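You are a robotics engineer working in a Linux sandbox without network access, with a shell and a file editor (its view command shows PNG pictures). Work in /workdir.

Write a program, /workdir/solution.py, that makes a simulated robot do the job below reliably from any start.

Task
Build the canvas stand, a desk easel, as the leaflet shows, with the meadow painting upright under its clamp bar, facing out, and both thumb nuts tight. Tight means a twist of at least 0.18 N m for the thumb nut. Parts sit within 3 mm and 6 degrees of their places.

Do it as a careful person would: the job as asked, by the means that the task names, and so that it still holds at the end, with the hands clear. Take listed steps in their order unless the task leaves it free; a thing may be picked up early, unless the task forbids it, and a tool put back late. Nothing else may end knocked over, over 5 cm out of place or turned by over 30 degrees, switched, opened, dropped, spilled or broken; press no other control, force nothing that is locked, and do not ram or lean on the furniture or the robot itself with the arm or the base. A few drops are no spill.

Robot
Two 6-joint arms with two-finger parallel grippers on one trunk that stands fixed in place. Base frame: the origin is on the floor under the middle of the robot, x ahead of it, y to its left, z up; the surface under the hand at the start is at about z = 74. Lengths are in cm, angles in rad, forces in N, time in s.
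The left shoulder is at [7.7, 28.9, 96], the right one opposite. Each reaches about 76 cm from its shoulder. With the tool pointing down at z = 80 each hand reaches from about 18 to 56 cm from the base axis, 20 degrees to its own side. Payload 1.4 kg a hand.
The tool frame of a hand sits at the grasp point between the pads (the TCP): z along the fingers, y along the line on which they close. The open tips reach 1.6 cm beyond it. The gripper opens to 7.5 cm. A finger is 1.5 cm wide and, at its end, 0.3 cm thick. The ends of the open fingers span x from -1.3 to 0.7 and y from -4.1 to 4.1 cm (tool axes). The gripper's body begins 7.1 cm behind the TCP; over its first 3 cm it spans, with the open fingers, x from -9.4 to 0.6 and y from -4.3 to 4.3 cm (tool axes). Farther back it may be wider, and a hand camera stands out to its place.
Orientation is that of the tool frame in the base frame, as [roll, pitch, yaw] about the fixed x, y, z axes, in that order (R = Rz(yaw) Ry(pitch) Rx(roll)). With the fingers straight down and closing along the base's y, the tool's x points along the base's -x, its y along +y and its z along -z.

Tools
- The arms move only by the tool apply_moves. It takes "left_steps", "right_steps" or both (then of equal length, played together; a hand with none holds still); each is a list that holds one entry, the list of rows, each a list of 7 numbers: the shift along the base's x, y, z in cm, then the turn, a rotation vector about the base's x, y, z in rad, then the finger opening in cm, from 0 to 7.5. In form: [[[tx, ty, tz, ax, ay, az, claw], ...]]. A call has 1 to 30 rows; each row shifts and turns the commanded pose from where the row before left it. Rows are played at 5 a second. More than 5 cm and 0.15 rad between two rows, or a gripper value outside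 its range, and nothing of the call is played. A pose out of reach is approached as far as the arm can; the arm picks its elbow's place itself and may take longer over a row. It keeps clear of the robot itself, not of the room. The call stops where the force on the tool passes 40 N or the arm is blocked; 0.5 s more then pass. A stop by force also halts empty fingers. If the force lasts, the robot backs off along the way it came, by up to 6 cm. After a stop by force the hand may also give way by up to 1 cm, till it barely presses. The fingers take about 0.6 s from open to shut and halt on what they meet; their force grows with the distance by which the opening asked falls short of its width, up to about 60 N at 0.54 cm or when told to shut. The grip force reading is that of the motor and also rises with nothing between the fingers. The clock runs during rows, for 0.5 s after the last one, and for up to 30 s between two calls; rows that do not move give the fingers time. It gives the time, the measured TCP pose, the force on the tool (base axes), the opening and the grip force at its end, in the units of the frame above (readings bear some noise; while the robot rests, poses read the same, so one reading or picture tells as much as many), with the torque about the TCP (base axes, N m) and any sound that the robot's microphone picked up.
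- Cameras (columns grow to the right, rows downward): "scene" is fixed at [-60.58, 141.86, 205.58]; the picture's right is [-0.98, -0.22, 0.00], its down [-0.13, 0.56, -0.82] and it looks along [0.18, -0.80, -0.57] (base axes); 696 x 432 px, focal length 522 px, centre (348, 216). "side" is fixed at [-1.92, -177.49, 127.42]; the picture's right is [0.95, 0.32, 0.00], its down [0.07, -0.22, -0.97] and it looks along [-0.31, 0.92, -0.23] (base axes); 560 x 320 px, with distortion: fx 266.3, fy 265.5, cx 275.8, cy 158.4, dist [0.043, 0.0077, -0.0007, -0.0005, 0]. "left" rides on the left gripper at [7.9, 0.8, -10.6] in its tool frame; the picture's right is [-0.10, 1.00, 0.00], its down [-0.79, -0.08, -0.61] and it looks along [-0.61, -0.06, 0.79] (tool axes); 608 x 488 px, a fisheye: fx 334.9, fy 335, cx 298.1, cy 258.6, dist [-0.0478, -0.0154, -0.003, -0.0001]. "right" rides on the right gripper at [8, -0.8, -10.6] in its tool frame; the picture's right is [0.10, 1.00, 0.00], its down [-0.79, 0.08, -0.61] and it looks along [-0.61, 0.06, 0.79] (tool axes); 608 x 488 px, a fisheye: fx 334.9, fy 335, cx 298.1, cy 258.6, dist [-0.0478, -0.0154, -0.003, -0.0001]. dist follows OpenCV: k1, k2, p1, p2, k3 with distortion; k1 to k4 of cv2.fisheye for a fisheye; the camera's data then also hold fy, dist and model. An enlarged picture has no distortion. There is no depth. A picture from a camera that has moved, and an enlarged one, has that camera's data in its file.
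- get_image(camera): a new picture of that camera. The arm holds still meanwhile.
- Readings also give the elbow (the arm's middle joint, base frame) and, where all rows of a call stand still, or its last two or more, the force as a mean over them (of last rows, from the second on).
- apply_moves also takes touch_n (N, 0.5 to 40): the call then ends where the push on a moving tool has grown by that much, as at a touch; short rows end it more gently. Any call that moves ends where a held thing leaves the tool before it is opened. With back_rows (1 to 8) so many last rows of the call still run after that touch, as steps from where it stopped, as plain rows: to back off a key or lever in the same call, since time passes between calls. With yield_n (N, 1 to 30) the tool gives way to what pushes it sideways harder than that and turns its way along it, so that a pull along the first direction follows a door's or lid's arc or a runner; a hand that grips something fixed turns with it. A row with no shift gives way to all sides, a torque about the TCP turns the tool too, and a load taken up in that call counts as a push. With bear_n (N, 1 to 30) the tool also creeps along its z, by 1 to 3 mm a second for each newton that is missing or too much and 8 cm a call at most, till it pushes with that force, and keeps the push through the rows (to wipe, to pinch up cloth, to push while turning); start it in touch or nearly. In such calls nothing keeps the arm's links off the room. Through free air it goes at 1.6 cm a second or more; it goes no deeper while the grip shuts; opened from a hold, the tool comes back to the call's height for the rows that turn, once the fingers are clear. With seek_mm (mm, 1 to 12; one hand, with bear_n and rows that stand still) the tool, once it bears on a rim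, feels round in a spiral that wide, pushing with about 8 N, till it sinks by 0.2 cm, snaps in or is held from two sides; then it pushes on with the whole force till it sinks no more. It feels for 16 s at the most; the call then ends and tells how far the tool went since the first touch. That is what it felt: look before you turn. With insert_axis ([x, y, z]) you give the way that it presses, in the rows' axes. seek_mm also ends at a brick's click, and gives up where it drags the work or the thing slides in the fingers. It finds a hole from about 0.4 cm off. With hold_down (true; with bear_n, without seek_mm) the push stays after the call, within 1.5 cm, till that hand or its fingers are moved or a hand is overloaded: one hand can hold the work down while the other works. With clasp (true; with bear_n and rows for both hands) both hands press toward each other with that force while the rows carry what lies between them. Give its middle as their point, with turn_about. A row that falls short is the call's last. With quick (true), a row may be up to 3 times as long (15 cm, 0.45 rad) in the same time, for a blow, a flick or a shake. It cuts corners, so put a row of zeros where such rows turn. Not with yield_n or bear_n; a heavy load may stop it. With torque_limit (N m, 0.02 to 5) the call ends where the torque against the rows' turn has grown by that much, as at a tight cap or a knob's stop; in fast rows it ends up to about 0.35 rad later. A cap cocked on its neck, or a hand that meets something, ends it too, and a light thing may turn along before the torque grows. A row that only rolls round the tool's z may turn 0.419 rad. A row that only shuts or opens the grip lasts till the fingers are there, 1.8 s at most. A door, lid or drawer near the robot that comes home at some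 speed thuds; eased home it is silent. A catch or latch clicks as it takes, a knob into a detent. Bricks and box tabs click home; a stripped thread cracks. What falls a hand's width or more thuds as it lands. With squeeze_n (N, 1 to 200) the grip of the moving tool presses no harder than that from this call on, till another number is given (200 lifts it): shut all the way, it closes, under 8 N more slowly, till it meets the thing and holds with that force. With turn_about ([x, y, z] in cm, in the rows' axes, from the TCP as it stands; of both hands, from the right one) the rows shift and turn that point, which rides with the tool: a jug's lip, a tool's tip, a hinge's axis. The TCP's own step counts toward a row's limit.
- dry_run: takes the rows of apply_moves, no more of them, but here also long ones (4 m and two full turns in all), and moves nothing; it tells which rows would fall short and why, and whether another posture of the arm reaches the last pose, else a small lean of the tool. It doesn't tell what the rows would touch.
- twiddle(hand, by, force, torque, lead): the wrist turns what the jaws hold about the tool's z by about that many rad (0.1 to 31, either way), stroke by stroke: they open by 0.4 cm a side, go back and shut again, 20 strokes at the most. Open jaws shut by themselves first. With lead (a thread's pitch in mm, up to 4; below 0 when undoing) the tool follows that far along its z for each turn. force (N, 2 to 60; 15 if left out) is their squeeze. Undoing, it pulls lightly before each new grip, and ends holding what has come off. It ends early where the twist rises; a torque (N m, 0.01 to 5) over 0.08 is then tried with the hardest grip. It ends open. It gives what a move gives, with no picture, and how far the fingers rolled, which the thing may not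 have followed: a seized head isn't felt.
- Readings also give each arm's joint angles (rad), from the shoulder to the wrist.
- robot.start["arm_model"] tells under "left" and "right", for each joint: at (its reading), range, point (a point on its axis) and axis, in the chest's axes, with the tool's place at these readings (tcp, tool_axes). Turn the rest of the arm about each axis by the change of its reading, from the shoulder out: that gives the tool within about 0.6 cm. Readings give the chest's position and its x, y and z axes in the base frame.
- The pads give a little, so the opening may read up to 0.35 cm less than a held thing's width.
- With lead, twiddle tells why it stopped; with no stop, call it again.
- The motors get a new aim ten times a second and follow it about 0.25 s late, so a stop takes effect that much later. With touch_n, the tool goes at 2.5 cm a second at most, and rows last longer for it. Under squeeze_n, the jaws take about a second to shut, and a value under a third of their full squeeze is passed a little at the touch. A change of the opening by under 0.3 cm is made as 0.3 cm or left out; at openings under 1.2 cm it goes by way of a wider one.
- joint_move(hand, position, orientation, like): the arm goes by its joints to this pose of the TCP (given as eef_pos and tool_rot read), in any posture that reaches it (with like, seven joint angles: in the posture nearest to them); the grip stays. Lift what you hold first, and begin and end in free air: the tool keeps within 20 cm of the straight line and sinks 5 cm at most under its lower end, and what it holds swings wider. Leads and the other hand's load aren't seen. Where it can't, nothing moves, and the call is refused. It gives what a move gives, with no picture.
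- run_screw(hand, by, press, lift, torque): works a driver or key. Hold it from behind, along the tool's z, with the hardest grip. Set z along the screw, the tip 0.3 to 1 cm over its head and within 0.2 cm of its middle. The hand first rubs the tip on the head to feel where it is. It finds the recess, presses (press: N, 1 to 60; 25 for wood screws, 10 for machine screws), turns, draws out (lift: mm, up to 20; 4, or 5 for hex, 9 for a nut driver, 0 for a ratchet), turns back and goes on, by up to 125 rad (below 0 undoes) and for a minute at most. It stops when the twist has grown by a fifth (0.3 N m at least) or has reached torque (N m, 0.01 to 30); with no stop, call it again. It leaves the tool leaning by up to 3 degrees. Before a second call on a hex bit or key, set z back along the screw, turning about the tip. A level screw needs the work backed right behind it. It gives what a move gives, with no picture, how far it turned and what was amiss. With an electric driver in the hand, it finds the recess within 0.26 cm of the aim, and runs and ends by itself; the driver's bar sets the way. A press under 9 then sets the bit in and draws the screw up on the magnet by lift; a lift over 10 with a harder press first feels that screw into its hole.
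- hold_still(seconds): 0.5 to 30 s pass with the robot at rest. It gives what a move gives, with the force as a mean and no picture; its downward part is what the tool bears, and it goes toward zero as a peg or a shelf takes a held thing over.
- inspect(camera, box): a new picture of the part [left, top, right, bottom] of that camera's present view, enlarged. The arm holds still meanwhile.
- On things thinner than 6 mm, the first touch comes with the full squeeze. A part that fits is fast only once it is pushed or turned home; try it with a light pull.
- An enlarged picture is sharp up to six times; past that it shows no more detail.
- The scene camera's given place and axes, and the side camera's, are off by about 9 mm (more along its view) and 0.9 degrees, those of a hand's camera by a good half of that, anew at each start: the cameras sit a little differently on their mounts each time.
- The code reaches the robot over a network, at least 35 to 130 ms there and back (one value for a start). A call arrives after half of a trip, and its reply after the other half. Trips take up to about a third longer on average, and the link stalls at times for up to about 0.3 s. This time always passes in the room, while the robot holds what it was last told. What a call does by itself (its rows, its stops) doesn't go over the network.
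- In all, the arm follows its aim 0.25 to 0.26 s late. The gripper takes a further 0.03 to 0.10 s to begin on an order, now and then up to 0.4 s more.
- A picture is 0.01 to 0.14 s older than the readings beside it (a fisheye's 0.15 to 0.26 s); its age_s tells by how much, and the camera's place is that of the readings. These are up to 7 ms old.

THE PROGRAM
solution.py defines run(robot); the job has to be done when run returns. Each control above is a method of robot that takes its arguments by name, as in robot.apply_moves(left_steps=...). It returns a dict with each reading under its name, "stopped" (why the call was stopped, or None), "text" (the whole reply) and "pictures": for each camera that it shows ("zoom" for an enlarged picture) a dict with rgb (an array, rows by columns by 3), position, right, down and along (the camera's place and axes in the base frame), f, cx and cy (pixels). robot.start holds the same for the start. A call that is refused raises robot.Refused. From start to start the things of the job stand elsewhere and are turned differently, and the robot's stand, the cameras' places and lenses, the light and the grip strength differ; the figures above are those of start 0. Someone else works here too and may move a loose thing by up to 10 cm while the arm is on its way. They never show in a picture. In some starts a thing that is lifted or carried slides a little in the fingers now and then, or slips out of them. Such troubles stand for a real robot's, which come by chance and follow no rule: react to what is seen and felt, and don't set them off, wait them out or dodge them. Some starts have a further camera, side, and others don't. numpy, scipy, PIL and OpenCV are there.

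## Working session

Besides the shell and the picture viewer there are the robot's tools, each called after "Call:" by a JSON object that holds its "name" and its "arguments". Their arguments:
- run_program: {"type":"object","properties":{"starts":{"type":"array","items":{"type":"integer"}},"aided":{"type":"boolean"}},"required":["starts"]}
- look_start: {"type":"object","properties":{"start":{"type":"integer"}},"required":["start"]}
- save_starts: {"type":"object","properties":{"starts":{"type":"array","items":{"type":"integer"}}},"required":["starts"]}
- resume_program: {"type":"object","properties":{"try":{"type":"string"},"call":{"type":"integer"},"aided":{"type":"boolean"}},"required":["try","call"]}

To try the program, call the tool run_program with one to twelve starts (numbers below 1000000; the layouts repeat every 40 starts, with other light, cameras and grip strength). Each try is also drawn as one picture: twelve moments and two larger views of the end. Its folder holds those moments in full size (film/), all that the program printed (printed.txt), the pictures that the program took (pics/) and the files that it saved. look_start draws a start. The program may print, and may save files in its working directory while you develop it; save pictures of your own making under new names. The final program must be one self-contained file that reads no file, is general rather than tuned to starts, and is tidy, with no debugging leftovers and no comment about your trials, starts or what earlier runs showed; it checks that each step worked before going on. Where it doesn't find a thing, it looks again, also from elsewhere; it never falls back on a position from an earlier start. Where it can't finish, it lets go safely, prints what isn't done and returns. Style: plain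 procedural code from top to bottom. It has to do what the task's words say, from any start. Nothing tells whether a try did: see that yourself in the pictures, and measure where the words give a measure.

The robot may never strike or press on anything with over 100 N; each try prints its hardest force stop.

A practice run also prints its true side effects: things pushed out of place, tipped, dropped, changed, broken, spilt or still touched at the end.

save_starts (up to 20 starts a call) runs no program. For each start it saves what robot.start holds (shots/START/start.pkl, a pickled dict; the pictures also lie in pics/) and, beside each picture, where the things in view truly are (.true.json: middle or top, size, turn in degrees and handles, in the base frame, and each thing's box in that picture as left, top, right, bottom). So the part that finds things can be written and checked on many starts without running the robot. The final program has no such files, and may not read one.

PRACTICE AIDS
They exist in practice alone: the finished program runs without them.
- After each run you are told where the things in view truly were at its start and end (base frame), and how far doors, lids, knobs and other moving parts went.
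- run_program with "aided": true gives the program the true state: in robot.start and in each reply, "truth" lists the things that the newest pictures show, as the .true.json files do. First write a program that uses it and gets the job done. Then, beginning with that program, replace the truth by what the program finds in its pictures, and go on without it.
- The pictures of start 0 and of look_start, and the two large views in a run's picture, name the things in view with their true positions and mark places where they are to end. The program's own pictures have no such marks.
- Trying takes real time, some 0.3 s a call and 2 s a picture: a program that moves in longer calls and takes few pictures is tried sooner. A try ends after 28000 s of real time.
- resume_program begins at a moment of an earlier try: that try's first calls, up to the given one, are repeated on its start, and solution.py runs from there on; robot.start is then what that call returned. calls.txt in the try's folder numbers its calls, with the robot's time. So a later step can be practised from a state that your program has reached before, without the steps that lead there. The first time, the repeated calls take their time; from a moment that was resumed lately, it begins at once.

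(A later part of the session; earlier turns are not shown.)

```bash
cd /workdir && python3 tmp/t1.py 033_start2 cup 891 1175 | cut -c1-60 | awk 'NR%2==0' | head -80; grep -n "cup" src/2_shapes.py src/6b_grips.py src/5_vision.py src/8_steps.py
```

```text
894 left [0.2  0.02 0.25] [3.7, 3.7, 4.2] -82.0 base [46.1, 
903 left [ 0.16 -0.07  0.25] [3.7, 3.7, 4.2] -81.0 base [46.
908 right [-0.3   0.12  1.55] [3.7, 3.7, 4.2] -80.0 base [46
912 right [-0.3   0.12  1.65] [3.7, 3.7, 4.2] -80.0 base [46
922 right [-0.08  0.14  0.55] [3.7, 3.7, 4.2] -80.0 base [46
924 right [-0.11  0.05  0.55] [3.7, 3.7, 4.2] -80.0 base [46
928 right [-0.09  0.36  1.05] [3.7, 3.7, 4.2] -80.0 base [46
930 right [-0.09  0.36  1.05] [3.7, 3.7, 4.2] -80.0 base [46
934 left [-0.09  0.36  1.05] [3.7, 3.7, 4.2] -80.0 base [46.
941 right [-0.11  0.05  0.55] [3.7, 3.7, 4.2] -80.0 base [46
943 right [-0.11  0.05  0.55] [3.7, 3.7, 4.2] -80.0 base [46
947 right [-0.08  0.14  1.35] [3.7, 3.7, 4.2] -80.0 base [46
949 right [-0.17  0.18  1.35] [3.7, 3.7, 4.2] -80.0 base [46
953 left [-0.17  0.18  1.45] [3.7, 3.7, 4.2] -80.0 base [46.
963 right [-0.11  0.05  0.45] [3.7, 3.7, 4.2] -80.0 base [46
965 right [-0.02  0.01  0.45] [3.7, 3.7, 4.2] -80.0 base [46
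971 right [0.2  0.02 0.25] [3.7, 3.7, 4.2] -80.0 base [46.1,
977 right [0.2  0.02 0.25] [3.7, 3.7, 4.2] -80.0 base [46.1,
983 left [0.2  0.02 0.25] [3.7, 3.7, 4.2] -80.0 base [46.1, 
989 left [0.2  0.02 0.25] [3.7, 3.7, 4.2] -80.0 base [46.1, 
995 left [0.2  0.02 0.25] [3.7, 3.7, 4.2] -80.0 base [46.1, 
1000 right [-0.44  0.29  1.85] [3.7, 3.7, 4.2] -79.0 base [4
1004 right [-0.57  0.24  1.85] [3.7, 3.7, 4.2] -79.0 base [4
1008 right [-0.54  0.33  1.85] [3.7, 3.7, 4.2] -79.0 base [4
1012 right [-0.54  0.33  1.85] [3.7, 3.7, 4.2] -79.0 base [4
1021 right [-0.78  0.    0.75] [3.7, 3.7, 4.2] -80.0 base [4
1023 right [-0.78  0.    0.75] [3.7, 3.7, 4.2] -80.0 base [4
1028 right [-0.54  0.33  1.25] [3.7, 3.7, 4.2] -80.0 base [4
1030 right [-0.54  0.33  1.25] [3.7, 3.7, 4.2] -80.0 base [4
1034 left [-0.57  0.24  1.35] [3.7, 3.7, 4.2] -80.0 base [46
1041 right [-1.01 -0.01  0.75] [3.7, 3.7, 4.2] -80.0 base [4
1043 right [-1.01 -0.01  0.75] [3.7, 3.7, 4.2] -80.0 base [4
1047 right [-0.81  0.45  1.45] [3.7, 3.7, 4.2] -80.0 base [4
1049 right [-0.81  0.45  1.55] [3.7, 3.7, 4.2] -80.0 base [4
1053 left [-0.9   0.49  1.65] [3.7, 3.7, 4.2] -80.0 base [46
1056 right [-0.9   0.49  1.65] [3.7, 3.7, 4.2] -80.0 base [4
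1058 right [-0.9   0.49  1.65] [3.7, 3.7, 4.2] -80.0 base [4
1062 left [-0.94  0.4   1.75] [3.7, 3.7, 4.2] -80.0 base [46
1072 right [-1.56  0.23  0.75] [3.7, 3.7, 4.2] -81.0 base [4
1074 right [-1.56  0.23  0.75] [3.7, 3.7, 4.2] -81.0 base [4
1079 right [-0.89  0.27  1.15] [3.7, 3.7, 4.2] -81.0 base [4
1081 right [-0.89  0.27  1.15] [3.7, 3.7, 4.2] -81.0 base [4
1084 left [-0.89  0.27  1.15] [3.7, 3.7, 4.2] -81.0 base [46
1088 right [-0.98  0.31  1.25] [3.7, 3.7, 4.2] -81.0 base [4
1090 right [-0.98  0.31  1.25] [3.7, 3.7, 4.2] -81.0 base [4
1099 left [-1.6   0.13  0.75] [3.7, 3.7, 4.2] -81.0 base [46
1103 right [-1.6   0.13  0.75] [3.7, 3.7, 4.2] -81.0 base [4
1106 left [-1.26  0.42  1.35] [3.7, 3.7, 4.2] -81.0 base [46
1110 right [-1.26  0.42  1.45] [3.7, 3.7, 4.2] -81.0 base [4
1112 right [-1.26  0.42  1.45] [3.7, 3.7, 4.2] -81.0 base [4
1120 left [-1.64  0.04  0.75] [3.7, 3.7, 4.2] -81.0 base [46
1123 right [-1.64  0.04  0.75] [3.7, 3.7, 4.2] -81.0 base [4
1126 left [-1.26  0.42  1.05] [3.7, 3.7, 4.2] -81.0 base [46
1130 right [-1.35  0.46  1.15] [3.7, 3.7, 4.2] -81.0 base [4
1132 right [-1.35  0.46  1.15] [3.7, 3.7, 4.2] -81.0 base [4
1135 left [-1.35  0.46  1.15] [3.7, 3.7, 4.2] -81.0 base [46
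1139 right [-1.35  0.46  1.15] [3.7, 3.7, 4.2] -81.0 base [4
1141 right [-1.35  0.46  1.15] [3.7, 3.7, 4.2] -81.0 base [4
1150 left [-1.87  0.25  0.75] [3.7, 3.7, 4.2] -81.0 base [46
1153 right [-1.61  0.36  2.05] [3.7, 3.7, 4.2] -81.0 base [4
1156 left [ 50.02 -27.97   2.55] [3.7, 3.7, 4.2] 19.0 base [
1163 left [  562.42   -35.48 -6077.45] [3.7, 3.7, 4.2] 20.0 
1171 left [  562.42   -35.48 -6077.45] [3.7, 3.7, 4.2] 20.0 
src/2_shapes.py:168:        "cup": shape([drum(0, 4.2, 1.85, "pale")], circle(4.2 * Z, 1.52, Z, -1, "pale"), lies=ROLLS[:3], twins=SPINS),
src/2_shapes.py:180:         "head rail": "head rail", "cup": "cup", "nut 1": "nut", "nut 2": "nut"}
src/2_shapes.py:202:    "cup": (RING @ at(z=0.15), [0.55]),
src/6b_grips.py:5:SQUEEZE = {"nut": 30, "cup": 15, "painting": 30}
src/6b_grips.py:67:        "cup": grip_set("cup", 0.3, grips_across(1, 3.7, grid([0], [0], (2.1, 3)), ALL_ROUND[:13])),
src/5_vision.py:174:    mirroring = name == "cup" and S.things[name].parent != "table"  # over the base it takes on the wood's colour
src/5_vision.py:362:    anchors = anchors[0] + (anchors[1] - anchors[0]) * S.random.uniform(0, name not in ("cup", "painting"), (count, 1))
src/8_steps.py:286:    return KINDS[name] not in ("base", "nut", "cup")
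```

```bash
cd /workdir && for r in runs/033_start* runs/032_start{1,9,10,15,25}; do echo "== $r"; awk '/> mount cup/{f=1} f' $r/dbg.txt | grep -E "take (left|right) cup| sink |after sink" | grep -v "< take" | cut -c14-90 | head -12 | grep -v "sink 0.[4-9]"; done; sed -n 195,300p src/5_vision.py
```

```text
== runs/033_start12
 CHECKPOINT take left cup 22 base:(-0.1,0.9,0.2) clamp bar:(-0.1,0.8,0.1) upr
 > take left cup 22
    sink 0.23 lag 0.01 push 1.0 [ 0.02 -0.1   0.24] [1.5, -1.2, 0.8]
    sink -0.17 lag 0.12 push -0.3 [-0.06 -0.24 -0.05] [0.3, 1.4, -0.5]
    sink -0.25 lag 0.2 push 0.9 [-0.06 -0.24 -0.05] [-1.2, 0.9, 0.7]
    after sink [-0.1  -0.23  0.26]
== runs/033_start13
 CHECKPOINT take left cup 44 base:(-1.6,-0.3,0.2) painting:(-1.6,-0.4,0.1) le
 > take left cup 44
    sink 0.37 lag -0.16 push -0.7 [-0.02  0.09  0.21] [3.4, -2.5, -0.8]
    sink -0.03 lag -0.01 push 0.5 [-0.01  0.11 -0.03] [-2.5, 2.1, 0.4]
    sink -0.25 lag -0.01 push 3.1 [ 0.02  0.17 -0.26] [1.5, -0.2, 3.0]
    after sink [ 0.04 -0.01 -0.14]
== runs/033_start16
 CHECKPOINT take left cup 44 base:(-0.8,-0.3,0.2) painting:(-0.6,-0.4,0.0) re
 > take left cup 44
    sink 0.22 lag -0.17 push -1.4 [-0.12 -0.03  0.05] [-0.4, 1.0, -0.8]
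    sink -0.18 lag 0.06 push 0.5 [-0.05 -0.04 -0.13] [-1.1, -0.5, 1.1]
    sink -0.25 lag 0.03 push 2.1 [-0.04 -0.03 -0.22] [3.8, -1.4, 2.7]
    after sink [-0.36  0.03 -0.11]
== runs/033_start17
 CHECKPOINT take left cup 22 upright 1:(-0.9,-1.8,-0.0) back rail:(-0.7,-1.6,
 > take left cup 22
    sink 0.34 lag -0.01 push 0.1 [ 0.11 -0.2   0.33] [-4.3, -1.0, 0.1]
    sink -0.06 lag 0.25 push 2.1 [ 0.07 -0.18  0.19] [-0.1, -0.8, 2.1]
    sink -0.25 lag 0.26 push 2.8 [-0.07 -0.26  0.01] [1.0, -0.9, 2.8]
    after sink [ 0.03 -0.1  -0.07]
== runs/033_start19
 CHECKPOINT take left cup 44 base:(-0.5,-1.1,0.2) painting:(-0.6,-1.0,0.1) re
 > take left cup 44
    sink 0.18 lag -0.04 push -0.2 [-0.12 -0.02  0.14] [0.1, -0.6, 0.1]
    sink -0.22 lag 0.12 push 0.6 [-0.1   0.07 -0.1 ] [0.3, -0.6, 0.9]
    sink -0.25 lag 0.04 push 0.9 [-0.08  0.06 -0.21] [-2.5, 2.3, 1.2]
    after sink [-0.16  0.01 -0.12]
== runs/033_start2
 CHECKPOINT take left cup 44 base:(-0.5,0.4,0.2) ledge:(-0.5,0.4,0.0) clamp b
 > take left cup 44
    sink 0.19 lag 0.16 push 1.2 [0.01 0.06 0.35] [-2.9, 0.8, 0.7]
    sink -0.21 lag 0.09 push 1.6 [ 0.03  0.01 -0.12] [-3.0, 0.5, 1.1]
    sink -0.25 lag 0.1 push 0.8 [-0.04 -0.04 -0.15] [-3.6, 1.6, 0.3]
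    after sink [-0.03 -0.04  0.42]
    sink 0.33 lag 0.23 push 2.8 [-0.01  0.1   0.56] [1.0, 0.2, 1.0]
    sink -0.07 lag 0.31 push 2.1 [0.02 0.11 0.24] [0.6, 0.7, 0.3]
    sink -0.25 lag 0.28 push 3.3 [-0.04 -0.02  0.03] [-2.9, 1.5, 1.5]
    after sink [-0.01 -0.08  0.36]
== runs/033_start3
 CHECKPOINT take left cup 44 base:(-0.5,0.7,0.2) painting:(-0.4,0.7,0.0) clam
 > take left cup 44
    sink 0.06 lag 0.33 push 3.7 [-0.08 -0.02  0.39] [0.7, -0.6, 2.9]
    sink -0.25 lag 0.26 push 2.6 [0.04 0.02 0.01] [1.2, -0.9, 1.8]
    after sink [-0.03  0.02 -0.  ]
== runs/033_start35
 CHECKPOINT take left cup 44 leaflet:(-0.6,-0.2,-0.2) base:(0.6,-0.2,0.2) pai
 > take left cup 44
    sink 0.33 lag 0.05 push -0.8 [-0.03  0.01  0.38] [1.0, -1.0, -0.1]
    sink -0.07 lag 0.2 push 1.9 [-0.1   0.01  0.13] [-2.0, 1.9, 2.6]
    sink -0.25 lag 0.47 push 3.8 [-0.28  0.1   0.22] [-5.4, 5.4, 4.5]
    after sink [-0.36 -0.09  0.27]
    sink 0.21 lag 0.23 push 0.9 [-0.02 -0.02  0.44] [0.9, -0.3, 0.7]
    sink -0.19 lag 0.23 push 0.7 [0.01 0.03 0.04] [-1.7, 0.7, 0.5]
    sink -0.25 lag 0.23 push 0.4 [ 0.02  0.05 -0.02] [-3.5, 1.7, 0.2]
    after sink [-0.07  0.01  0.01]
== runs/033_start6
 CHECKPOINT take left cup 22 painting:(0.2,0.2,0.0) clamp bar:(0.2,0.2,0.0) u
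 > take left cup 22
    sink 0.26 lag 0.01 push 0.9 [-0.05 -0.02  0.26] [-0.1, -0.2, 0.6]
    sink -0.14 lag 0.15 push 1.2 [ 0.04 -0.16  0.  ] [1.1, 0.9, 0.9]
    sink -0.25 lag 0.05 push 1.7 [-0.   -0.19 -0.2 ] [0.1, 0.6, 1.4]
    after sink [-0.03 -0.04 -0.2 ]
== runs/033_start8
 CHECKPOINT take left cup 44 base:(-0.4,-0.3,0.2) painting:(-0.5,-0.2,0.1) re
 > take left cup 44
    sink 0.34 lag -0.11 push 0.2 [0.17 0.05 0.24] [-2.3, 3.0, 0.8]
    sink -0.06 lag -0.04 push 0.7 [ 0.16  0.02 -0.1 ] [0.0, -0.6, 1.3]
    sink -0.25 lag 0.0 push 0.2 [ 0.07 -0.06 -0.25] [-3.8, 3.8, 0.8]
    after sink [-0.   -0.1  -0.09]
== runs/032_start1
 CHECKPOINT take left cup 44 clamp bar:(2.4,0.1,0.1) upright 1:(2.3,0.0,-0.0)
 > take left cup 44
    sink 0.12 lag 0.26 push 1.7 [-0.06 -0.06  0.38] [-0.8, -0.1, 1.3]
    sink -0.25 lag 0.28 push 1.0 [-0.32  0.05  0.03] [-0.9, 1.3, 0.6]
    after sink [-0.37  0.09 -0.03]
== runs/032_start9
 CHECKPOINT take left cup 53 painting:(0.2,0.1,0.2) rest:(0.3,0.1,-0.0) ledge
 > take left cup 53
    sink 0.27 lag -0.12 push 1.1 [0.07 0.15 0.14] [-2.0, 1.9, 1.0]
    sink -0.13 lag 0.04 push 1.7 [-0.02  0.09 -0.1 ] [-1.3, 1.8, 1.6]
    sink -0.25 lag 0.13 push 2.6 [-0.01 -0.07 -0.12] [0.1, -0.7, 2.5]
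    after sink [-0.04 -0.09 -0.01]
== runs/032_start10
 CHECKPOINT take left cup 44 base:(-0.0,-0.2,0.2) painting:(0.1,-0.1,0.1) res
 > take left cup 44
    sink 0.11 lag 0.11 push 1.3 [-0.05 -0.04  0.21] [0.0, 0.3, 1.4]
    sink -0.25 lag 0.05 push 0.2 [-0.14  0.06 -0.2 ] [1.6, -0.3, 0.3]
    after sink [-0.27 -0.04 -0.04]
== runs/032_start15
 CHECKPOINT take right cup 53 base:(1.0,-0.7,0.2) painting:(1.0,-0.7,0.1) res
 > take right cup 53
    sink 0.04 lag 0.49 push 4.7 [0.32 0.08 0.53] [0.3, -1.8, 5.3]
    sink -0.25 lag 0.82 push 4.5 [ 0.29 -0.04  0.57] [-4.5, -0.5, 5.1]
    after sink [ 0.24 -0.26  0.7 ]
    sink 0.04 lag 0.27 push 1.9 [-0.   -0.08  0.3 ] [-4.6, 1.2, 1.7]
    sink -0.25 lag 0.32 push 1.4 [ 0.03 -0.07  0.07] [-0.8, 0.3, 1.3]
    after sink [-0.04 -0.15  0.12]
== runs/032_start25
 CHECKPOINT take left cup 44 painting:(0.4,-0.0,0.1) rest:(0.6,-0.0,-0.0) cla
 > take left cup 44
    sink 0.13 lag 0.1 push 2.0 [-0.03  0.02  0.22] [-1.2, 2.6, 2.9]
    sink -0.25 lag 0.34 push 8.9 [-0.    0.    0.09] [-3.6, 5.4, 9.8]
    after sink [-0.03 -0.16  0.2 ]
    The leaflet's border is faint against a wall, so it is given little say."""
    pixels = project(pic.lens, placed(T, edges.points))
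    slopes = np.stack([dot(project(pic.lens, placed(T, edges.points + 1e-3 * e)) - pixels, edges.normal) / 1e-3
                       for e in np.eye(3)], 1)
    A, misfit = np.hstack([np.cross(edges.points, slopes), slopes]), dot(edges.target - pixels, edges.normal)
    noise = np.hypot(0.7 * pic.zoom, 0.04 * length(slopes))
    weight = edges.weight / noise ** 2 / (1 + (misfit / (softness * noise)) ** 2) ** 2
    info, pull = A.T @ (A * weight[:, None]), A.T @ (weight * misfit)
    floor = spread(0.04, 1.0) if name == "leaflet" else spread(0.002, 0.02)
    blunt = np.linalg.inv(np.eye(6) + info @ shifted(floor, at(*form_of(name).middle)))
    return blunt @ info, blunt @ pull


def fit(pic, names, x, spans=(7, 5, 3, 2, 2)):
    """Adjust the state so that the things' edges lie on the picture's.  Returns the state, its
    covariance, and for each thing in view the share of its silhouette that was found."""
    P, found = S.P, {}
    for span in spans:
        solids = scenery(x) if S.things else None
        found = {name: find_edges(pic, name, x, span, solids) for name in names}
        found = {name: edges for name, edges in found.items() if edges is not None}
        for softness in (0.8 * span, 0.4 * span + 0.7) if found else ():
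            H, info, pull = [], np.zeros((6 * len(found),) * 2), []
            for k, (name, edges) in enumerate(found.items()):
                T, J = relative_chain(pic, name, x)
                info[6 * k:6 * k + 6, 6 * k:6 * k + 6], b = edge_information(pic, name, T, edges, softness)
                H.append(J)
                pull.append(b)
            H = np.vstack(H)
            gain = S.P @ H.T @ np.linalg.inv(np.eye(len(H)) + info @ H @ S.P @ H.T)
            step = S.x - x + gain @ (np.concatenate(pull) + info @ H @ (x - S.x))
            x = x + step / max(1, np.abs((H @ step).reshape(-1, 6) / (0.1, 0.1, 0.1, 2, 2, 2)).max())
            P = S.P - gain @ info @ H @ S.P
    return x, P, {name: support(edges) for name, edges in found.items()}


def support(edges):
    good = (np.abs(edges.offset) < 1.3) * edges.weight * np.clip(edges.agree / 0.15, 0, 1)
    return good[edges.rim].sum() / (edges.rim.sum() + 2)


def explore(pic, names, P, x):
    """Random search, within the covariance P, for the state that best lays the things on their colours."""
    values, axes = np.linalg.eigh(P)
    root = (axes * np.sqrt(np.maximum(values, 0))).T
    chains = [(form_of(name), *relative_chain(pic, name, x)) for name in names]
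    elite = np.zeros((1, STATE))
    for scale in (1.3, 0.6, 0.3, 0.15, 0.07):
        trials = elite[S.random.integers(len(elite), size=700)] + scale * S.random.normal(size=(700, STATE)) @ root
        trials = np.vstack([elite, trials])
        score = 0
        for form, T, J in chains:
            poses = nudge(trials @ (adjoint(T) @ J).T) @ T if len(names) > 1 else T @ nudge(trials @ J.T)
            score = score + contrast(pic, form, poses, 3 if len(names) > 1 else 1)[0] * np.sqrt(form.reach)
        if len(names) == 1 and (S.things[names[0]].parent != "table" or names[0] == "painting"):
            score = score + 2 * sharpness(pic, form, poses) * np.sqrt(form.reach)
        elite = trials[np.argsort(-score)[:int(2 + 10 * scale)]]
    return x + elite[0]


def doubt(pic, name, P):
    """By how many pixels the thing may be off in the picture."""
    T, J = relative_chain(pic, name, S.x)
    form = form_of(name)
    points = form.skin[::7]
    G = np.concatenate([-skew(points), np.tile(np.eye(3), (len(points), 1, 1))], -1) @ J
    return 335 * np.mean(np.sqrt(dot(G @ P, G).sum(-1)) / length(placed(T, points)))


def shown_share(pic, name):
    """The share of a thing's outline that should show in the picture."""
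    edges = find_edges(pic, name, S.x, 2, scenery(S.x))
    return 0 if edges is None else edges.shown


def track(pic, names):
    """Fit some things together and take over what those with enough support tell."""
    start = S.x
    x, P, shares = fit(pic, names, start)
    if names and sum(shares.values()) < 0.85 * len(names) and np.median([doubt(pic, name, S.P) for name in names]) > 4.5:
        guess = explore(pic, names, S.P, S.x)
        other = fit(pic, names, guess)
        if sum(other[2].values()) > sum(shares.values()) + 0.03 * len(names):
            start, (x, P, shares) = guess, other
    good = [name for name in shares if shares[name] > GOOD]
    if good and len(good) < len(shares):
        x, P, _ = fit(pic, good, start)
    if good:
        commit(x, P)
    for name in good:
        S.things[name].firm = True
    return shares


def slack(name):
    """Covariance of what may have happened to a thing unseen."""
    if S.things[name].parent in HANDS:
        return shifted(spread((0.01, 0.15, 0.01), (0.5, 0.03, 0.5)), inv(S.things[name].pose) @ at(*PAD))
    return spread(0.04, 0.25) if S.things[name].parent == "base" else table_spread(where(name), 0.12, 1.0)


def pooled(shares, sizes):
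    """The support of several things taken as one."""
    return sum(shares.get(name, 0) * size for name, size in sizes.items()) / sum(sizes.values())
```

```bash
cd /workdir && sed -n 1,330p src/8_steps.py
```

```text
# ------------------------------------------------------------------------------------ finding things

def gaze(hand, eye, target, roll):
    """Tool poses that put the hand's camera at the eye with the target in the free part of its picture."""
    outward = unit((eye - S.arm[hand].root[:3, 3]) * (1, 1, 0))
    return aimed(eye, target - eye, -Z - outward) @ turn(2, roll) @ turn(1, 0.28) @ at(*-S.arm[hand].mount[:3, 3])


def look(hand, focus=None, radius=None):
    """Take a picture and update the belief.  A thing that is missing from its place is searched for."""
    pic = snap(hand, focus, radius)
    pic.shares = absorb(pic)
    for name, share in pic.shares.items():
        thing = S.things[name]
        if share > GOOD + 0.1:
            thing.trust = min(thing.trust + 1, 2)
        elif share < 0.3 and thing.parent == "table" and focus is None and shown_share(pic, name) > (0.2 if children(name) else 0.5):
            thing.trust -= 1 + (share < 0.12)
            if thing.trust < 0 and not children(name):
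                forget(name)
    for pair in (UPRIGHTS, NUTS):
        if set(pair) <= set(S.things) and length(middle_of(pair[0]) - middle_of(pair[1])) < 1.3:
            forget(max(pair, key=lambda name: S.things[name].parent == "table"))
    if focus is None:
        chart_table(pic)
        search(pic, [name for name in KINDS if name not in S.things or S.things[name].trust <= 0])
    return pic


def search(pic, names):
    for name in names:
        if name != "rest":
            discover(pic, name)
        elif "painting" in S.things and "painting" not in S.handled:
            settle(pic, name, [where("painting") @ at(z=-REST_FLOOR)])


def viewpoints(hand, points, distances, heights, busy):
    """Postures, best first, from which a hand's camera sees the points while the other arm is in the busy postures."""
    count, focus = 2500, points.mean(0)
    bearing, height, far, roll = S.random.uniform(*zip((-PI, PI), heights, distances, (-1.5, 1.5)), (count, 4)).T
    eyes = focus + far[:, None] * np.stack([np.cos(bearing) * np.cos(height), np.sin(bearing) * np.cos(height), np.sin(height)], -1)
    joints, room = reach(hand, gaze(hand, eyes, focus, roll))
    keep = np.nonzero(room > 0.12)[0][:400]
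    keep = keep[arm_gap(hand, joints[keep], S.arm[hand].opening, layout()) > 2.6]
    keep = keep[mutual_gap(hand, joints[keep], busy) > 4.5]
    balls, solids, scores = ball_centres(OTHER[hand], busy[0], S.arm[OTHER[hand]].opening), scenery(S.x), []
    for eye in eyes[keep]:
        sight = unit(points - eye)
        ahead = np.minimum((balls - eye) @ sight.T, length(points - eye))
        covered = (length(eye + ahead[..., None] * sight - balls[:, None]) < BALL_RADII[:, None] + 0.2).any(0)
        scores.append(np.mean(~covered & ~hidden(solids, eye, points - 1.5 * sight)))
    return joints[keep], eyes[keep], np.array(scores) + 0.1 * np.minimum(room[keep], 0.3)


def go_to_best(hand, postures, scores):
    """Move to the best posture that has a free way; tells whether there was one."""
    for k in np.argsort(-scores)[:4]:
        way = route(hand, postures[k])
        if way is not None:
            follow(hand, way, 1.3)
            return True
    return False


def view(place, nearest=25):
    """Look at a place from above, with a hand that is free; from a smaller distance the look is a slanting one."""
    for hand in sorted(HANDS, key=lambda hand: -SIDE[hand] * place[1] + S.random.normal(0, 12)):
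        if not children(hand):
            set_claw(hand, 7.5)
            points = np.maximum(place, (0, -99, TABLE_Z + 1.5)) + S.random.uniform(-4, 4, (12, 3)) * (1, 1, 0)
            postures, eyes, scores = viewpoints(hand, points, (nearest, 2 * nearest), (0.6, 0.06 * nearest), true_joints(OTHER[hand])[None])
            if go_to_best(hand, postures, scores + S.random.uniform(0, 0.3, len(scores)) - length(eyes - place) / 40 * (nearest < 25)):
                return look(hand)
    return None


def find(name):
    """See to it that a thing's place is known, looking from more and more places.
    A close look tells which way up a thing lies that may have tumbled."""
    looks = 0
    for attempt in range(26):
        if name in S.things and name in S.tumbled and looks < 6:
            looks += 1
            pic = view(middle_of(name), min(15 + form_of(name).reach / 2, 24))
            if pic and discover(pic, name):
                S.tumbled.remove(name)
                S.things[name].trust = 2
        elif name in S.things and S.things[name].trust > 0:
            return
        elif name in S.things:
            view(middle_of(name))
        elif name in S.last_seen and attempt < 5:
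            view(np.append(S.random.normal(S.last_seen[name].pose[:2, 3], 3 * attempt), TABLE_Z))
        else:
            view(np.array([(68, 36, 54)[attempt % 3], (-30, 0, 30, -45, -12, 15, 45)[attempt % 7], TABLE_Z]))
    raise Trouble(f"the {name} was not found")


def survey():
    """Look over the table from several sides with each hand, to find the things and to learn the arms' errors."""
    for hand in HANDS:
        pic = prepare(hand, S.robot.start["pictures"][hand])
        commit(*fit(pic, [hand], S.x, (28, 20, 14, 9, 6, 4, 3, 2))[:2])
        follow(hand, [true_joints(hand) - (0, 0.15, 0.05, 0, 0, 0)])
    views = (((20, 14, 113), (50, 5), 0), ((22, 30, 116), (68, 20), 0), ((26, 44, 110), (44, 36), 0.1),
             ((36, 26, 116), (45, 5), 1.0), ((28, 0, 108), (48, -12), -0.6), ((34, 8, 114), (52, 16), -1.3),
             ((20, 22, 100), (58, 0), 0.4))
    for hand in HANDS:
        go_to_best(OTHER[hand], [HOME[OTHER[hand]]], np.zeros(1))
        for eye, target, roll in views:
            mirror = np.array([1, SIDE[hand], 1])
            joints = reach(hand, gaze(hand, eye * mirror, (*target, TABLE_Z) * mirror, roll * SIDE[hand]))[0]
            if go_to_best(hand, [np.clip(joints, JOINT_LOW + 0.12, JOINT_HIGH - 0.12)], np.zeros(1)):
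                look(hand)


# ------------------------------------------------------------------------------------ handling things

def holder(name):
    """The hand that holds a thing, or None."""
    return S.things[name].parent if name in S.things and S.things[name].parent in HANDS else None


def tool_for(name, T):
    """The tool pose that brings a held thing to T."""
    return T @ inv(S.things[name].pose)


def close_on(hand, name, twin, k, tip=0.0):
    """Bring the open fingers round a thing by sight and close them, with its grip number k."""
    grips, resting = GRIPS[KINDS[name]], not holder(name)
    grip, width = grips.pose[k], grips.width[k]
    retwin(name, form_of(name).twins[twin])
    planned = tipping(where(name), grip, tip, 0)
    away = backed(planned, 5, 0.8 * resting)
    S.shunned[hand].append(reach(hand, planned)[0])  # taken back below, if all goes well
    set_claw(hand, width + PLAY + 3 * tip)
    travel(hand, reach(hand, away)[0])
    for distance in (0.8, 0):
        share = look(hand).shares.get(name, 1)
        goal = tipping(where(name), grip, tip, 0) if name in S.things else EYE
        far, angle = apart(goal, planned)
        if max(far / 1.5, angle / 0.2) > (1 if resting else 2) or (share < 0.35 and distance and resting):
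            if name in S.things:
                S.things[name].trust = min(S.things[name].trust, int(share > GOOD))
                loosen(name, slack(name) / 4)
            glide(hand, away, tries=1)
            raise Trouble(f"the {name} is not where it was")
        if glide(hand, backed(goal, distance, 0.8 * resting), tip=PAD) > 0.9:
            glide(hand, away, tries=1)
            raise Trouble(f"the {hand} hand does not get to the {name}")
    S.handled.add(name)
    T = where(name)
    for share in (0.2, 0.4, 0.6, 0.8, 1) if tip else ():
        S.arm[hand].claw = width + 0.9 + 3.2 * tip * (1 - share)
        straight(hand, tipping(T, grip, tip, share), 0.15)
    set_claw(hand, 0, SQUEEZE.get(KINDS[name], 200))
    if not -0.5 < S.arm[hand].opening - width < 0.3:
        set_claw(hand, width + PLAY + 3 * tip)
        loosen(name, slack(name))
        glide(hand, away, tries=1)
        look(hand)
        raise Trouble(f"the fingers did not close on the {name}")
    offset = step_of(inv(where(hand)) @ where(name) @ grip) * (0, 1, 0, 1, 0, 1) * (tip == 0)
    put(name, hand, where(hand) @ nudge(offset) @ inv(grip), np.zeros((6, 6)))
    S.arm[hand].hold = S.arm[hand].opening
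    S.shunned[hand].pop()
    loosen(name, slack(name) / 4 + shifted(spread(0.025, 0.05), grip))


def take(hand, name, way, k):
    """Pick a thing up; way is the number of its twin turn or, for the painting, of the angle of tipping."""
    if name == "painting":
        close_on(hand, name, 0, k, TIPS[way])
        glide(hand, tool_for(name, where(name) @ at(z=4.5)), 0.2, tries=1)
    else:
        close_on(hand, name, way, k)
        glide(hand, at(z=4.5) @ where(hand), tries=1)
    look(hand)


def hand_over(name, T, twin, k):
    """Hold a thing out at T and take it with the other hand."""
    giver = holder(name)
    travel(giver, reach(giver, tool_for(name, T))[0])
    if S.setbacks % 2 == 0:  # seen end on, a bar may mislead the giver
        look(giver)
    close_on(OTHER[giver], name, twin, k)
    set_claw(giver, S.arm[giver].opening + PLAY)
    glide(giver, where(giver) @ at(z=-5), tries=1)
    look(OTHER[giver])


def let_go(name, parent, T, covariance):
    """Open the fingers, leave the thing at T to its new parent and draw the hand back."""
    hand = holder(name)
    put(name, parent, T, covariance)
    set_claw(hand, S.arm[hand].hold + RELEASE + 0.1)
    glide(hand, backed(where(hand), 5), tries=1)
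    return look(hand)


def put_down(name, spot):
    """Set a held thing on the table."""
    hand = holder(name)
    spot = spot @ form_of(name).twins[table_cost(hand, name, spot, layout(), present_grip(name)).argmin()]
    travel(hand, reach(hand, tool_for(name, at(z=4.5) @ spot))[0])
    for height in (0.8, 0):
        look(hand)
        if height and thing_gap(name, spot[None], layout())[0] < 0.5:
            raise Trouble(f"the place for the {name} is taken")
        glide(hand, tool_for(name, at(z=height) @ spot), 0.3, tries=1 + (height > 0))
    lie = at(*(middle_of(name) - placed(spot, form_of(name).middle[None])[0])[:2]) @ spot
    if form_of(name).round and lie[2, 2] < 0.99:
        S.tumbled.add(name)
    let_go(name, "table", lie, table_spread(lie, 0.05, 0.4))


SETTLING = 0.2  # a hand cannot give a round thing a full quarter turn at the table; this much it settles by itself


def free_spots(name, world):
    """Random poses in which a thing could lie on the table, clear of everything else."""
    form, count = form_of(name), 6000
    x, y, yaw = S.random.uniform((22, -58, -PI), (66, 58, PI), (count, 3)).T
    if name == "base":
        x[::4], y[::4] = S.random.normal(S.site[:2, 3], 2.5, (count // 4, 2)).T
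    lies = np.array(form.lies)[np.maximum(S.random.integers(-2 * len(form.lies), len(form.lies), count), 0)]
    if form.round:
        lies = np.array([on_table(form, way) for way in turn(0, np.array([0, 0, SETTLING, PI / 2, PI / 2 + SETTLING]))])[np.arange(count) % 5]
    spots = at(x, y) @ turn(2, yaw) @ lies
    spots = spots[table_margin(placed(spots, form.skin[::9])).min(-1) > (-2 if name == "base" else 0.5)]
    for other in world:
        spots = spots[gap_to(*other, placed(spots, form.skin[::9])) > 1.5]
    return spots[thing_gap(name, spots, world) > 1.5][:150 if form.round else 500]


def cheapest(name, spots, world, options):
    """For each spot the least cost at which one of the hands' grips can be used there, and that hand and grip."""
    totals, choices = [np.full((len(spots), 1), np.inf)], [(None, 0)]
    for hand, grips in options.items():
        if len(grips.cost) and len(spots):
            totals.append(table_cost(hand, name, spots, world, grips).min(1) + grips.cost)
            choices += [(hand, k) for k in grips.number]
    totals = np.hstack(totals)
    return totals.min(1), [choices[k] for k in totals.argmin(1)]


def plan_move(name, offered, wanted):
    """Where on the table to put a thing, held with an offered grip, so that a wanted or at least a better grip
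    can be taken.  Returns the cost, the hand, its grip number and the spot."""
    world, form, grips = layout(name), form_of(name), GRIPS[KINDS[name]]
    later = world + (stand_before(name, S.site) if name != "base" else [])
    spots, offered = free_spots(name, later), {hand: few(offered[hand], 0, 18 + 12 * form.round) for hand in offered}
    usual = on_table(form, turn(0, SETTLING)) if form.round else form.lies[0]
    fit_for_it = np.isfinite([table_cost(hand, name, at(36, 30 * SIDE[hand]) @ usual, [], grips) for hand in HANDS]).any((0, 1))
    asked = {hand: few(grips, np.where(fit_for_it, np.minimum(wanted[hand], 5 if form.round else np.inf), np.inf), 16 + 8 * form.round)
             for hand in HANDS}
    handy = (8 + 6 * (1 - (spots @ inv(form.lies[0]))[:, 2, 2]) + 0.1 * length(spots[:, :2, 3] - (36, 0))
             + 0.4 * (HORIZON - thing_gap(name, spots, later)))
    for now, then, keep in ((None, None, 150 if form.round else 60), (world, later, 1)):
        first, choices = cheapest(name, spots, now, offered)
        total = first + np.minimum(cheapest(name, spots, then, asked)[0], handy) + 0.1 * (HORIZON - thing_gap(name, spots, later))
        total += 2 * (np.abs(spots[:, 2, :3]).max(1) < 0.99)
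        order = np.argsort(total)[:min(keep, np.isfinite(total).sum())]
        if not len(order):
            return (np.inf,)
        spots, handy, choice = spots[order], handy[order], choices[order[0]]
    return total.min(), *choice, spots[0]


def pick_costs(name, world):
    """For each hand the cost of picking the thing up where it is, for each way and grip."""
    grips, T = GRIPS[KINDS[name]], where(name)
    luck = S.random.uniform(0, 0.03 + 0.15 * S.setbacks, len(grips.cost))
    return {hand: luck + (tipping_cost(hand, T, world, grips) if name == "painting" else table_cost(hand, name, T, world, grips))
            for hand in HANDS}


def can_take(name, world):
    return min(picks.min() for picks in pick_costs(name, world).values()) < np.inf


def can_pass(name):
    return KINDS[name] not in ("base", "nut", "cup")


def by_either_hand(name, wanted):
    """Costs of grips that are wanted or from which the thing can be passed on to a wanted one."""
    grips, costs = GRIPS[KINDS[name]], dict(wanted)
    for hand in HANDS if can_pass(name) else ():
        asked = few(grips, wanted[OTHER[hand]], 24)
        if len(asked.cost):
            costs[hand] = np.minimum(costs[hand], 1.5 + pass_costs(name, hand, grips, asked).min((1, 2)))
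    return costs


def next_move(name, offered, wanted):
    """The best way on for a thing that is not held with a wanted grip: (cost, hand, grip number, action, arguments)."""
    grips, plans = GRIPS[KINDS[name]], []
    for steps in range(3 if name == "painting" else 2):
        wanted = by_either_hand(name, wanted) if steps else wanted
        for hand in offered if can_pass(name) else ():
            cost, *plan = plan_handover(name, hand, offered[hand], few(grips, wanted[OTHER[hand]], 100))
            plans += [(cost, hand, plan[0], hand_over, plan[1:])] if plan else []
        if steps and name != "painting":
            cost, *plan = plan_move(name, offered, wanted)
            plans += [(cost + 0.5, *plan[:2], put_down, plan[2:])] if plan else []
        if plans:
            return min(plans, key=lambda plan: plan[0])
    return (np.inf,)


def wanted_grips(name, use):
    """For each hand the cost of each grip for a use; use(hand, grips) gives it for each twin turn and grip."""
    wanted = {hand: use(hand, GRIPS[KINDS[name]]).min(0) for hand in HANDS}
    if min(costs.min() for costs in wanted.values()) == np.inf:
        raise Trouble(f"no grip brings the {name} to its place")
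    return wanted


def change_grip(name, use):
    """Pass a held thing to the other hand or put it down, as a step toward a grip that suits its use."""
    cost, *plan = next_move(name, {holder(name): present_grip(name)}, wanted_grips(name, use))
    if not plan:
        raise Trouble(f"no other grip was found for the {name}")
    plan[2](name, *plan[3])
```

```bash
cd /workdir && sed -n 330,580p src/8_steps.py; cat src/9_main.py
```

```text
def pick_up(name, use):
    """Take a thing with a grip that suits its use or leads to one that does; failing that, slide it nearer."""
    find(name)
    grips, wanted, picks = GRIPS[KINDS[name]], wanted_grips(name, use), pick_costs(name, layout(name))
    best = min(((picks[hand].min(0) + grips.cost + wanted[hand])[k], hand, k) for hand in HANDS for k in range(len(grips.cost)))
    if best[0] > 2.5:
        cost, *plan = next_move(name, {hand: few(grips, picks[hand].min(0), 100) for hand in HANDS}, wanted)
        best = (cost, *plan[:2]) if cost + 0.7 < best[0] else best
    if best[0] < np.inf:
        take(best[1], name, picks[best[1]][:, best[2]].argmin(), best[2])
    elif not bring_in(name):
        raise Trouble(f"the {name} is out of reach")


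def fetch(name, use):
    """Get a thing into a hand with a grip that suits its use."""
    for _ in range(14):
        if not holder(name):
            pick_up(name, use)
        elif use(holder(name), present_grip(name)).min() == np.inf:
            change_grip(name, use)
        else:
            return
    raise Trouble(f"no suitable grip was found for the {name}")


def fingertip_poses(name, count):
    """Random tool poses from which the shut fingers can slide a thing, and for each the way that it drives the thing.
    The fingers hook over an edge or, driving it no way in particular, press on its top.  Either would tip a round
    thing over, so that is pushed with their flank."""
    solid, half = where(name) @ form_of(name).poses[0], form_of(name).half[0]
    bearing, tilt, roll = S.random.uniform((-PI, 0, -PI), (PI, 1.35, PI), (count, 3)).T
    poses = turn(2, bearing) @ turn(1, PI - tilt) @ turn(2, roll)
    if form_of(name).round:
        poses = poses[np.abs(poses[:, 2, 0]) < 0.4]
        drives = unit(poses[:, :3, 0] * (1, 1, 0))
        spots, level = solid[:3, 3] + 1.2 * poses[:, :3, 2] - (half[0] + 1.5) * drives, TABLE_Z + 0.9
    else:
        sides = np.vstack([np.eye(3), -np.eye(3)])[S.random.integers(6, size=count)]
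        drives = -rotated(solid, sides) * (1, 1, 0)
        spots = np.where(sides, sides * (half + 1.2), np.maximum(half - 2.7, 0) * S.random.uniform(-1, 1, (count, 3)))
        spots, level = placed(solid, spots), solid[2, 3] + np.abs(solid[2, :3]) @ half
    tips = placed(poses, gripper_points(0)[:6])
    poses[:, :3, 3] = spots - tips.mean(1)
    poses[:, 2, 3] = level - tips[..., 2].min(1) + HAND_BALLS[0, 3]
    return poses, drives


def slides(name):
    """Shifts along which a thing can be slid over the table, and the cost of each for taking the thing afterwards."""
    form, T, world = form_of(name), where(name), layout(name)
    far, heading = S.random.uniform((3, -PI), (26, PI), (900, 2)).T
    shifts = at(far * np.cos(heading), far * np.sin(heading))
    margins = table_margin(placed(np.concatenate([T[None], shifts @ T]), form.skin[::9])).min(-1)
    shifts = shifts[(margins[1:] > min(margins[0] - 0.3, 1)) & (length((shifts @ T)[:, :2, 3] - (30, 0)) < 42)]
    for share in np.linspace(0.1, 1, 10):
        gaps = thing_gap(name, (EYE + share * (shifts - EYE)) @ T, world)
        shifts = shifts[gaps > min(thing_gap(name, T[None], world)[0] - 0.2, 1)]
    shifts, grips = shifts[:120], few(GRIPS[KINDS[name]], 0, 300)
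    picks = cheapest(name, (EYE + 0.85 * (shifts - EYE)) @ T, world, {hand: grips for hand in HANDS})[0]
    remote = 4 + 0.1 * length((shifts @ T)[:, :2, 3] - (40, 0)) + S.random.uniform(0, 0.5, len(shifts))
    risk = (0.1 if form.round else 0.03) * length(shifts[:, :3, 3])
    return shifts, np.minimum(picks, remote) + risk - 0.1 * thing_gap(name, shifts @ T, world)


def plan_drag(name):
    """How best to slide a thing to where it can be taken: the cost, the hand, its pose and the shift."""
    (shifts, costs), best = slides(name), (np.inf,)
    for hand in HANDS:
        poses, drives = fingertip_poses(name, 90000)
        some = np.nonzero(reach(hand, poses)[1] > 0.06)[0][:2000]
        poses, drives, driven = poses[some], drives[some], length(drives[some]) > 0.5
        cost = path_cost(hand, np.stack([at(z=0.8) @ poses, at(z=4) @ poses]), 0, layout(), 0.35) + 0.6 * poses[:, 2, 2]
        for k in np.argsort(costs)[:60]:
            askew = (1 - drives @ unit(shifts[k][:3, 3])) * (14 if form_of(name).round else 4)
            rough = costs[k] + cost + np.where(driven, np.where(askew < 0.7, askew, np.inf), 2)
            order = np.argsort(rough)[:min(40, (rough < best[0]).sum())]
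            if len(order):
                way = np.array([between(EYE, shifts[k], share) for share in (0, 0.25, 0.5, 0.75, 1)] + [at(z=4) @ shifts[k]])
                total = rough[order] + path_cost(hand, way[:, None] @ at(z=0.3 - 0.9 * driven[order]) @ poses[order], 0, layout(name), 0.35)
                best = min(best, (total.min(), hand, poses[order[total.argmin()]], shifts[k]), key=lambda plan: plan[0])
    return best


def drag(name, hand, touch, shift):
    """Slide a thing that no grip reaches a stretch of its way with the fingertips, unless they drop off it."""
    before, press = middle_of(name), dict(bear_n=(7 if name == "base" else 2) + min(S.setbacks, 3), insert_axis=[0, 0, -1])
    travel(OTHER[hand], HOME[OTHER[hand]])
    set_claw(hand, 2.5)
    travel(hand, reach(hand, at(z=4) @ touch)[0])
    if look(hand).shares.get(name, 1) < 0.35 or name not in S.things or length(middle_of(name) - before) > 1.5:
        return
    set_claw(hand, 0)
    glide(hand, at(*(middle_of(name) - before + 0.1 * Z)) @ touch, 0.3, tries=2)
    stopped, slid = play(hand, np.tile(np.r_[0.06 * unit(shift[:3, 3]), ZERO], (15, 1)), **press), np.zeros(2)
    start = where(hand)
    for _ in range(3):
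        left = shift[:2, 3] - slid
        if not stopped and length(left) > 1 and where(hand)[2, 3] > start[2, 3] - 0.8:
            stopped = straight(hand, at(*unit(left) * min(length(left), 4.5)) @ where(hand), 0.15, **press)
            slid = (where(hand) - start)[:2, 3]
            dbg('   slid',slid,round(where(hand)[2, 3]-start[2, 3],2),S.reply[hand+'_ft_force'])
    after = at(*slid) @ where(name)
    put(name, "table", after, table_spread(after, 0.3, 2))
    S.things[name].trust = 0
    S.handled.add(name)
    S.tumbled.add(name)
    for _ in range(4):
        if where(hand)[2, 3] < start[2, 3] + 4:
            straight(hand, at(z=start[2, 3] + 5.5 - where(hand)[2, 3]) @ where(hand))
    set_claw(hand, 2.5)
    look(hand)


def bring_in(name, worth=np.inf):
    """Slide a thing that cannot be taken toward a better place, if a plan costs less than this.  Tells whether it did."""
    cost, *plan = plan_drag(name)
    if cost < worth:
        drag(name, *plan)
    return cost < worth


def set_aside(name):
    """Leave a part that is held on the table."""
    hand = holder(name)
    if hand:
        cost, *plan = plan_move(name, {hand: present_grip(name)}, {hand: 0 for hand in HANDS})
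        if not plan:
            raise Trouble(f"no place was found for the {name}")
        put_down(name, plan[2])


# ------------------------------------------------------------------------------------ the building site

FIXED = ("leaflet", "painting", "rest")


def mounting_costs(name, site, world):
    return {hand: seat_cost(hand, name, site, world, GRIPS[KINDS[name]]).min(0) for hand in HANDS}


def loose_parts():
    return [name for name in SEATS if name != "painting" and name in S.things and S.things[name].parent == "table"]


def in_the_way(name, sites):
    return thing_gap("base", sites, [(form_of(name), where(name))]) < 1.6


def remote(name):
    """Whether a thing could not be taken even if all other parts were out of the way."""
    return not can_take(name, layout(*(part for part in KINDS if part not in FIXED)))


def choose_site():
    """A pose for the base where the arms can reach every seat, the studs above all."""
    x, y, swing, side = grid(np.arange(38, 51, 1.5), np.arange(10, 29, 2), (-0.12, 0, 0.12, 0.25, 0.4), (1, -1))
    sites = at(x, side * y, TABLE_Z) @ turn(2, PI / 2 - side * swing)
    fixed = [(form_of(name), where(name)) for name in FIXED if name in S.things]
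    gap, margin = thing_gap("base", sites, fixed), table_margin(placed(sites, form_of("base").skin[::3])).min(-1)
    rough = 0.25 * (HORIZON - gap) + 0.4 * np.maximum(1 - margin, 0) + np.where((gap > 0.8) & (margin > -4), 0, np.inf)
    for name in loose_parts():
        rough += in_the_way(name, sites) * (0.5 + S.setbacks * S.random.uniform(0, 1))
        if remote(name):
            shoulder = min((S.arm[hand].root[:3, 3] for hand in HANDS), key=lambda place: length(place - middle_of(name)))
            aside = np.cross(unit((middle_of(name) - shoulder) * (1, 1, 0)), sites[:, :3, 3] - shoulder)[:, 2]
            rough += 0.5 * np.maximum(17 - np.abs(aside), 0)
    axial = few(GRIPS["nut"], np.where(GRIPS["nut"].pose[:, 2, 2] < -0.99, 0, np.inf), 1)
    for k in np.nonzero(np.isfinite(rough))[0]:
        rough[k] += sum(seat_cost(HANDS[int(side[k] < 0)], nut, sites[k], None, axial).min() for nut in ("nut 1", "nut 2"))
    best = (np.inf, None)
    for k in [k for s in (1, -1) for k in np.argsort(np.where(side == s, rough, np.inf))[:10:2] if np.isfinite(rough[k])]:
        cost = rough[k]
        for name in SEATS:
            world = fixed[:1 if name == "painting" else 3] + stand_before(name, sites[k])
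            wanted = mounting_costs(name, sites[k], world)
            cost += min((wanted[hand] + GRIPS[KINDS[name]].cost).min() for hand in HANDS)
            if name == "painting":
                cost += min(8, *(picks.min() for picks in pick_costs(name, world).values()))
        best = min(best, (cost, k), key=lambda option: option[0])
    if best[1] is None:
        raise Trouble("there is no room to build the stand within reach")
    return sites[best[1]]


def shut_in(name):
    """Whether a part can be picked up now but no longer when its turn has come."""
    gone = list(SEATS)[:list(SEATS).index(name) + 1]
    return can_take(name, layout(name)) and not can_take(name, layout("base", *gone) + stand_before(name, S.site))


def clear_site():
    """Move aside what lies on the site or would be shut in behind the stand."""
    for _ in range(14):
        for name in SEATS:
            set_aside(name)
            find(name)
        for name in [name for name in loose_parts() if in_the_way(name, S.site[None])[0] or shut_in(name)]:
            picks = pick_costs(name, layout(name))
            wanted = by_either_hand(name, mounting_costs(name, S.site, stand_before(name, S.site)))
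            cost, *plan = plan_move(name, {hand: few(GRIPS[KINDS[name]], picks[hand].min(0)) for hand in HANDS}, wanted)
            if plan:
                hand, k, spot = plan
                take(hand, name, picks[hand][:, k].argmin(), k)
                put_down(name, spot)
                break
        else:
            return


def site_is_taken():
    return any(in_the_way(name, S.site[None])[0] for name in loose_parts())


def gather():
    """While nothing tall is in the way, bring in the remote parts for which one slide will do."""
    for name in loose_parts():
        for _ in range(3):
            if not (remote(name) and bring_in(name, 4)):
                break
            find(name)


def place_base():
    """Set the base at a site where the stand can be built."""
    for name in SEATS:
        set_aside(name)
    if holder("base") and site_is_taken():
        set_aside("base")
    if not holder("base"):
        for name in ("base", *SEATS):
            find(name)
        for _ in range(3):
            if not can_take("base", layout("base")) and bring_in("base"):
                find("base")
        gather()
        if S.site is None:
            S.site = choose_site()
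        clear_site()
        if site_is_taken():
            S.site = None
            raise Trouble("the place for the base could not be cleared")
    fetch("base", lambda hand, grips: table_cost(hand, "base", S.site, layout("base"), grips))
    put_down("base", S.site)




# ------------------------------------------------------------------------------------ the job

def begin(robot):
    start = robot.start
    S.robot, S.random, S.things, S.arm, S.last_seen = robot, np.random.default_rng(0), {}, {}, {}
    S.x, S.P = np.zeros(STATE), np.diag(np.r_[ARM_SPREAD, ARM_SPREAD, np.zeros(STATE - 72)] ** 2)
    S.floor = np.stack(grid(np.arange(MAP_CELLS[0]) + 10.0, np.arange(MAP_CELLS[1]) - 75.0, [TABLE_Z]), -1)
    S.handled, S.tumbled, S.shunned, S.site, S.setbacks = set(), set(), {hand: [] for hand in HANDS}, None, 0
    S.grey_votes = np.zeros(len(S.floor))
    for hand in HANDS:
        lens, joints = start["pictures"][hand], read_joints(start, hand)
        root = at(*start["chest position"]) @ at(6, 30 * SIDE[hand])
        mount = inv(arm_frames(root, joints)[-1]) @ aimed(lens["position"], lens["along"], lens["right"])
        S.arm[hand] = SimpleNamespace(root=root, mount=mount, joints=joints, grey=None, claw=7.5, hold=0.0)
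    note(start)


def back_out():
    """Draw both hands away from whatever they are close to."""
    for hand in HANDS:
        if travel_gap(hand, true_joints(hand)[None], layout())[0] < 1.5:
            ways = np.array([backed(where(hand), 4), at(z=4) @ where(hand), where(hand) @ at(z=-4)])
            joints, room = reach(hand, ways)
            with suppress(Trouble):
                straight(hand, ways[np.argmax(travel_gap(hand, joints, layout()) - 9 * (room < 0))], 0.3)


def persist(step, *arguments):
    """Do a step; after a setback back out and do it anew."""
    for S.setbacks in range(7):
        try:
            return step(*arguments)
        except Trouble as trouble:
            print(f"Setback: {trouble}.")
            back_out()
    raise Trouble("there were too many setbacks")


def build(name):
    find("base")
    if not (on_stand(name) and confirm(name)):
        mount(name)
    if name in NUTS:
        screw(name)


def run(robot):
    begin(robot)
    done = []
    try:
        survey()
        for step in (place_base, gather, clear_site):
            persist(step)
        for name in SEATS:
            persist(build, name)
            done.append(name)
    except (Trouble, robot.Refused) as trouble:
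        print(f"Giving up: {trouble}.")
    for step, *arguments in [(set_aside, name) for name in SEATS] + [(travel, hand, HOME[hand]) for hand in HANDS]:
        with suppress(Trouble, robot.Refused):
            persist(step, *arguments)
    missing = [name for name in SEATS if name not in done]
    print("Not done: " + ", ".join(missing) + "." if missing else "The stand is built.")
```

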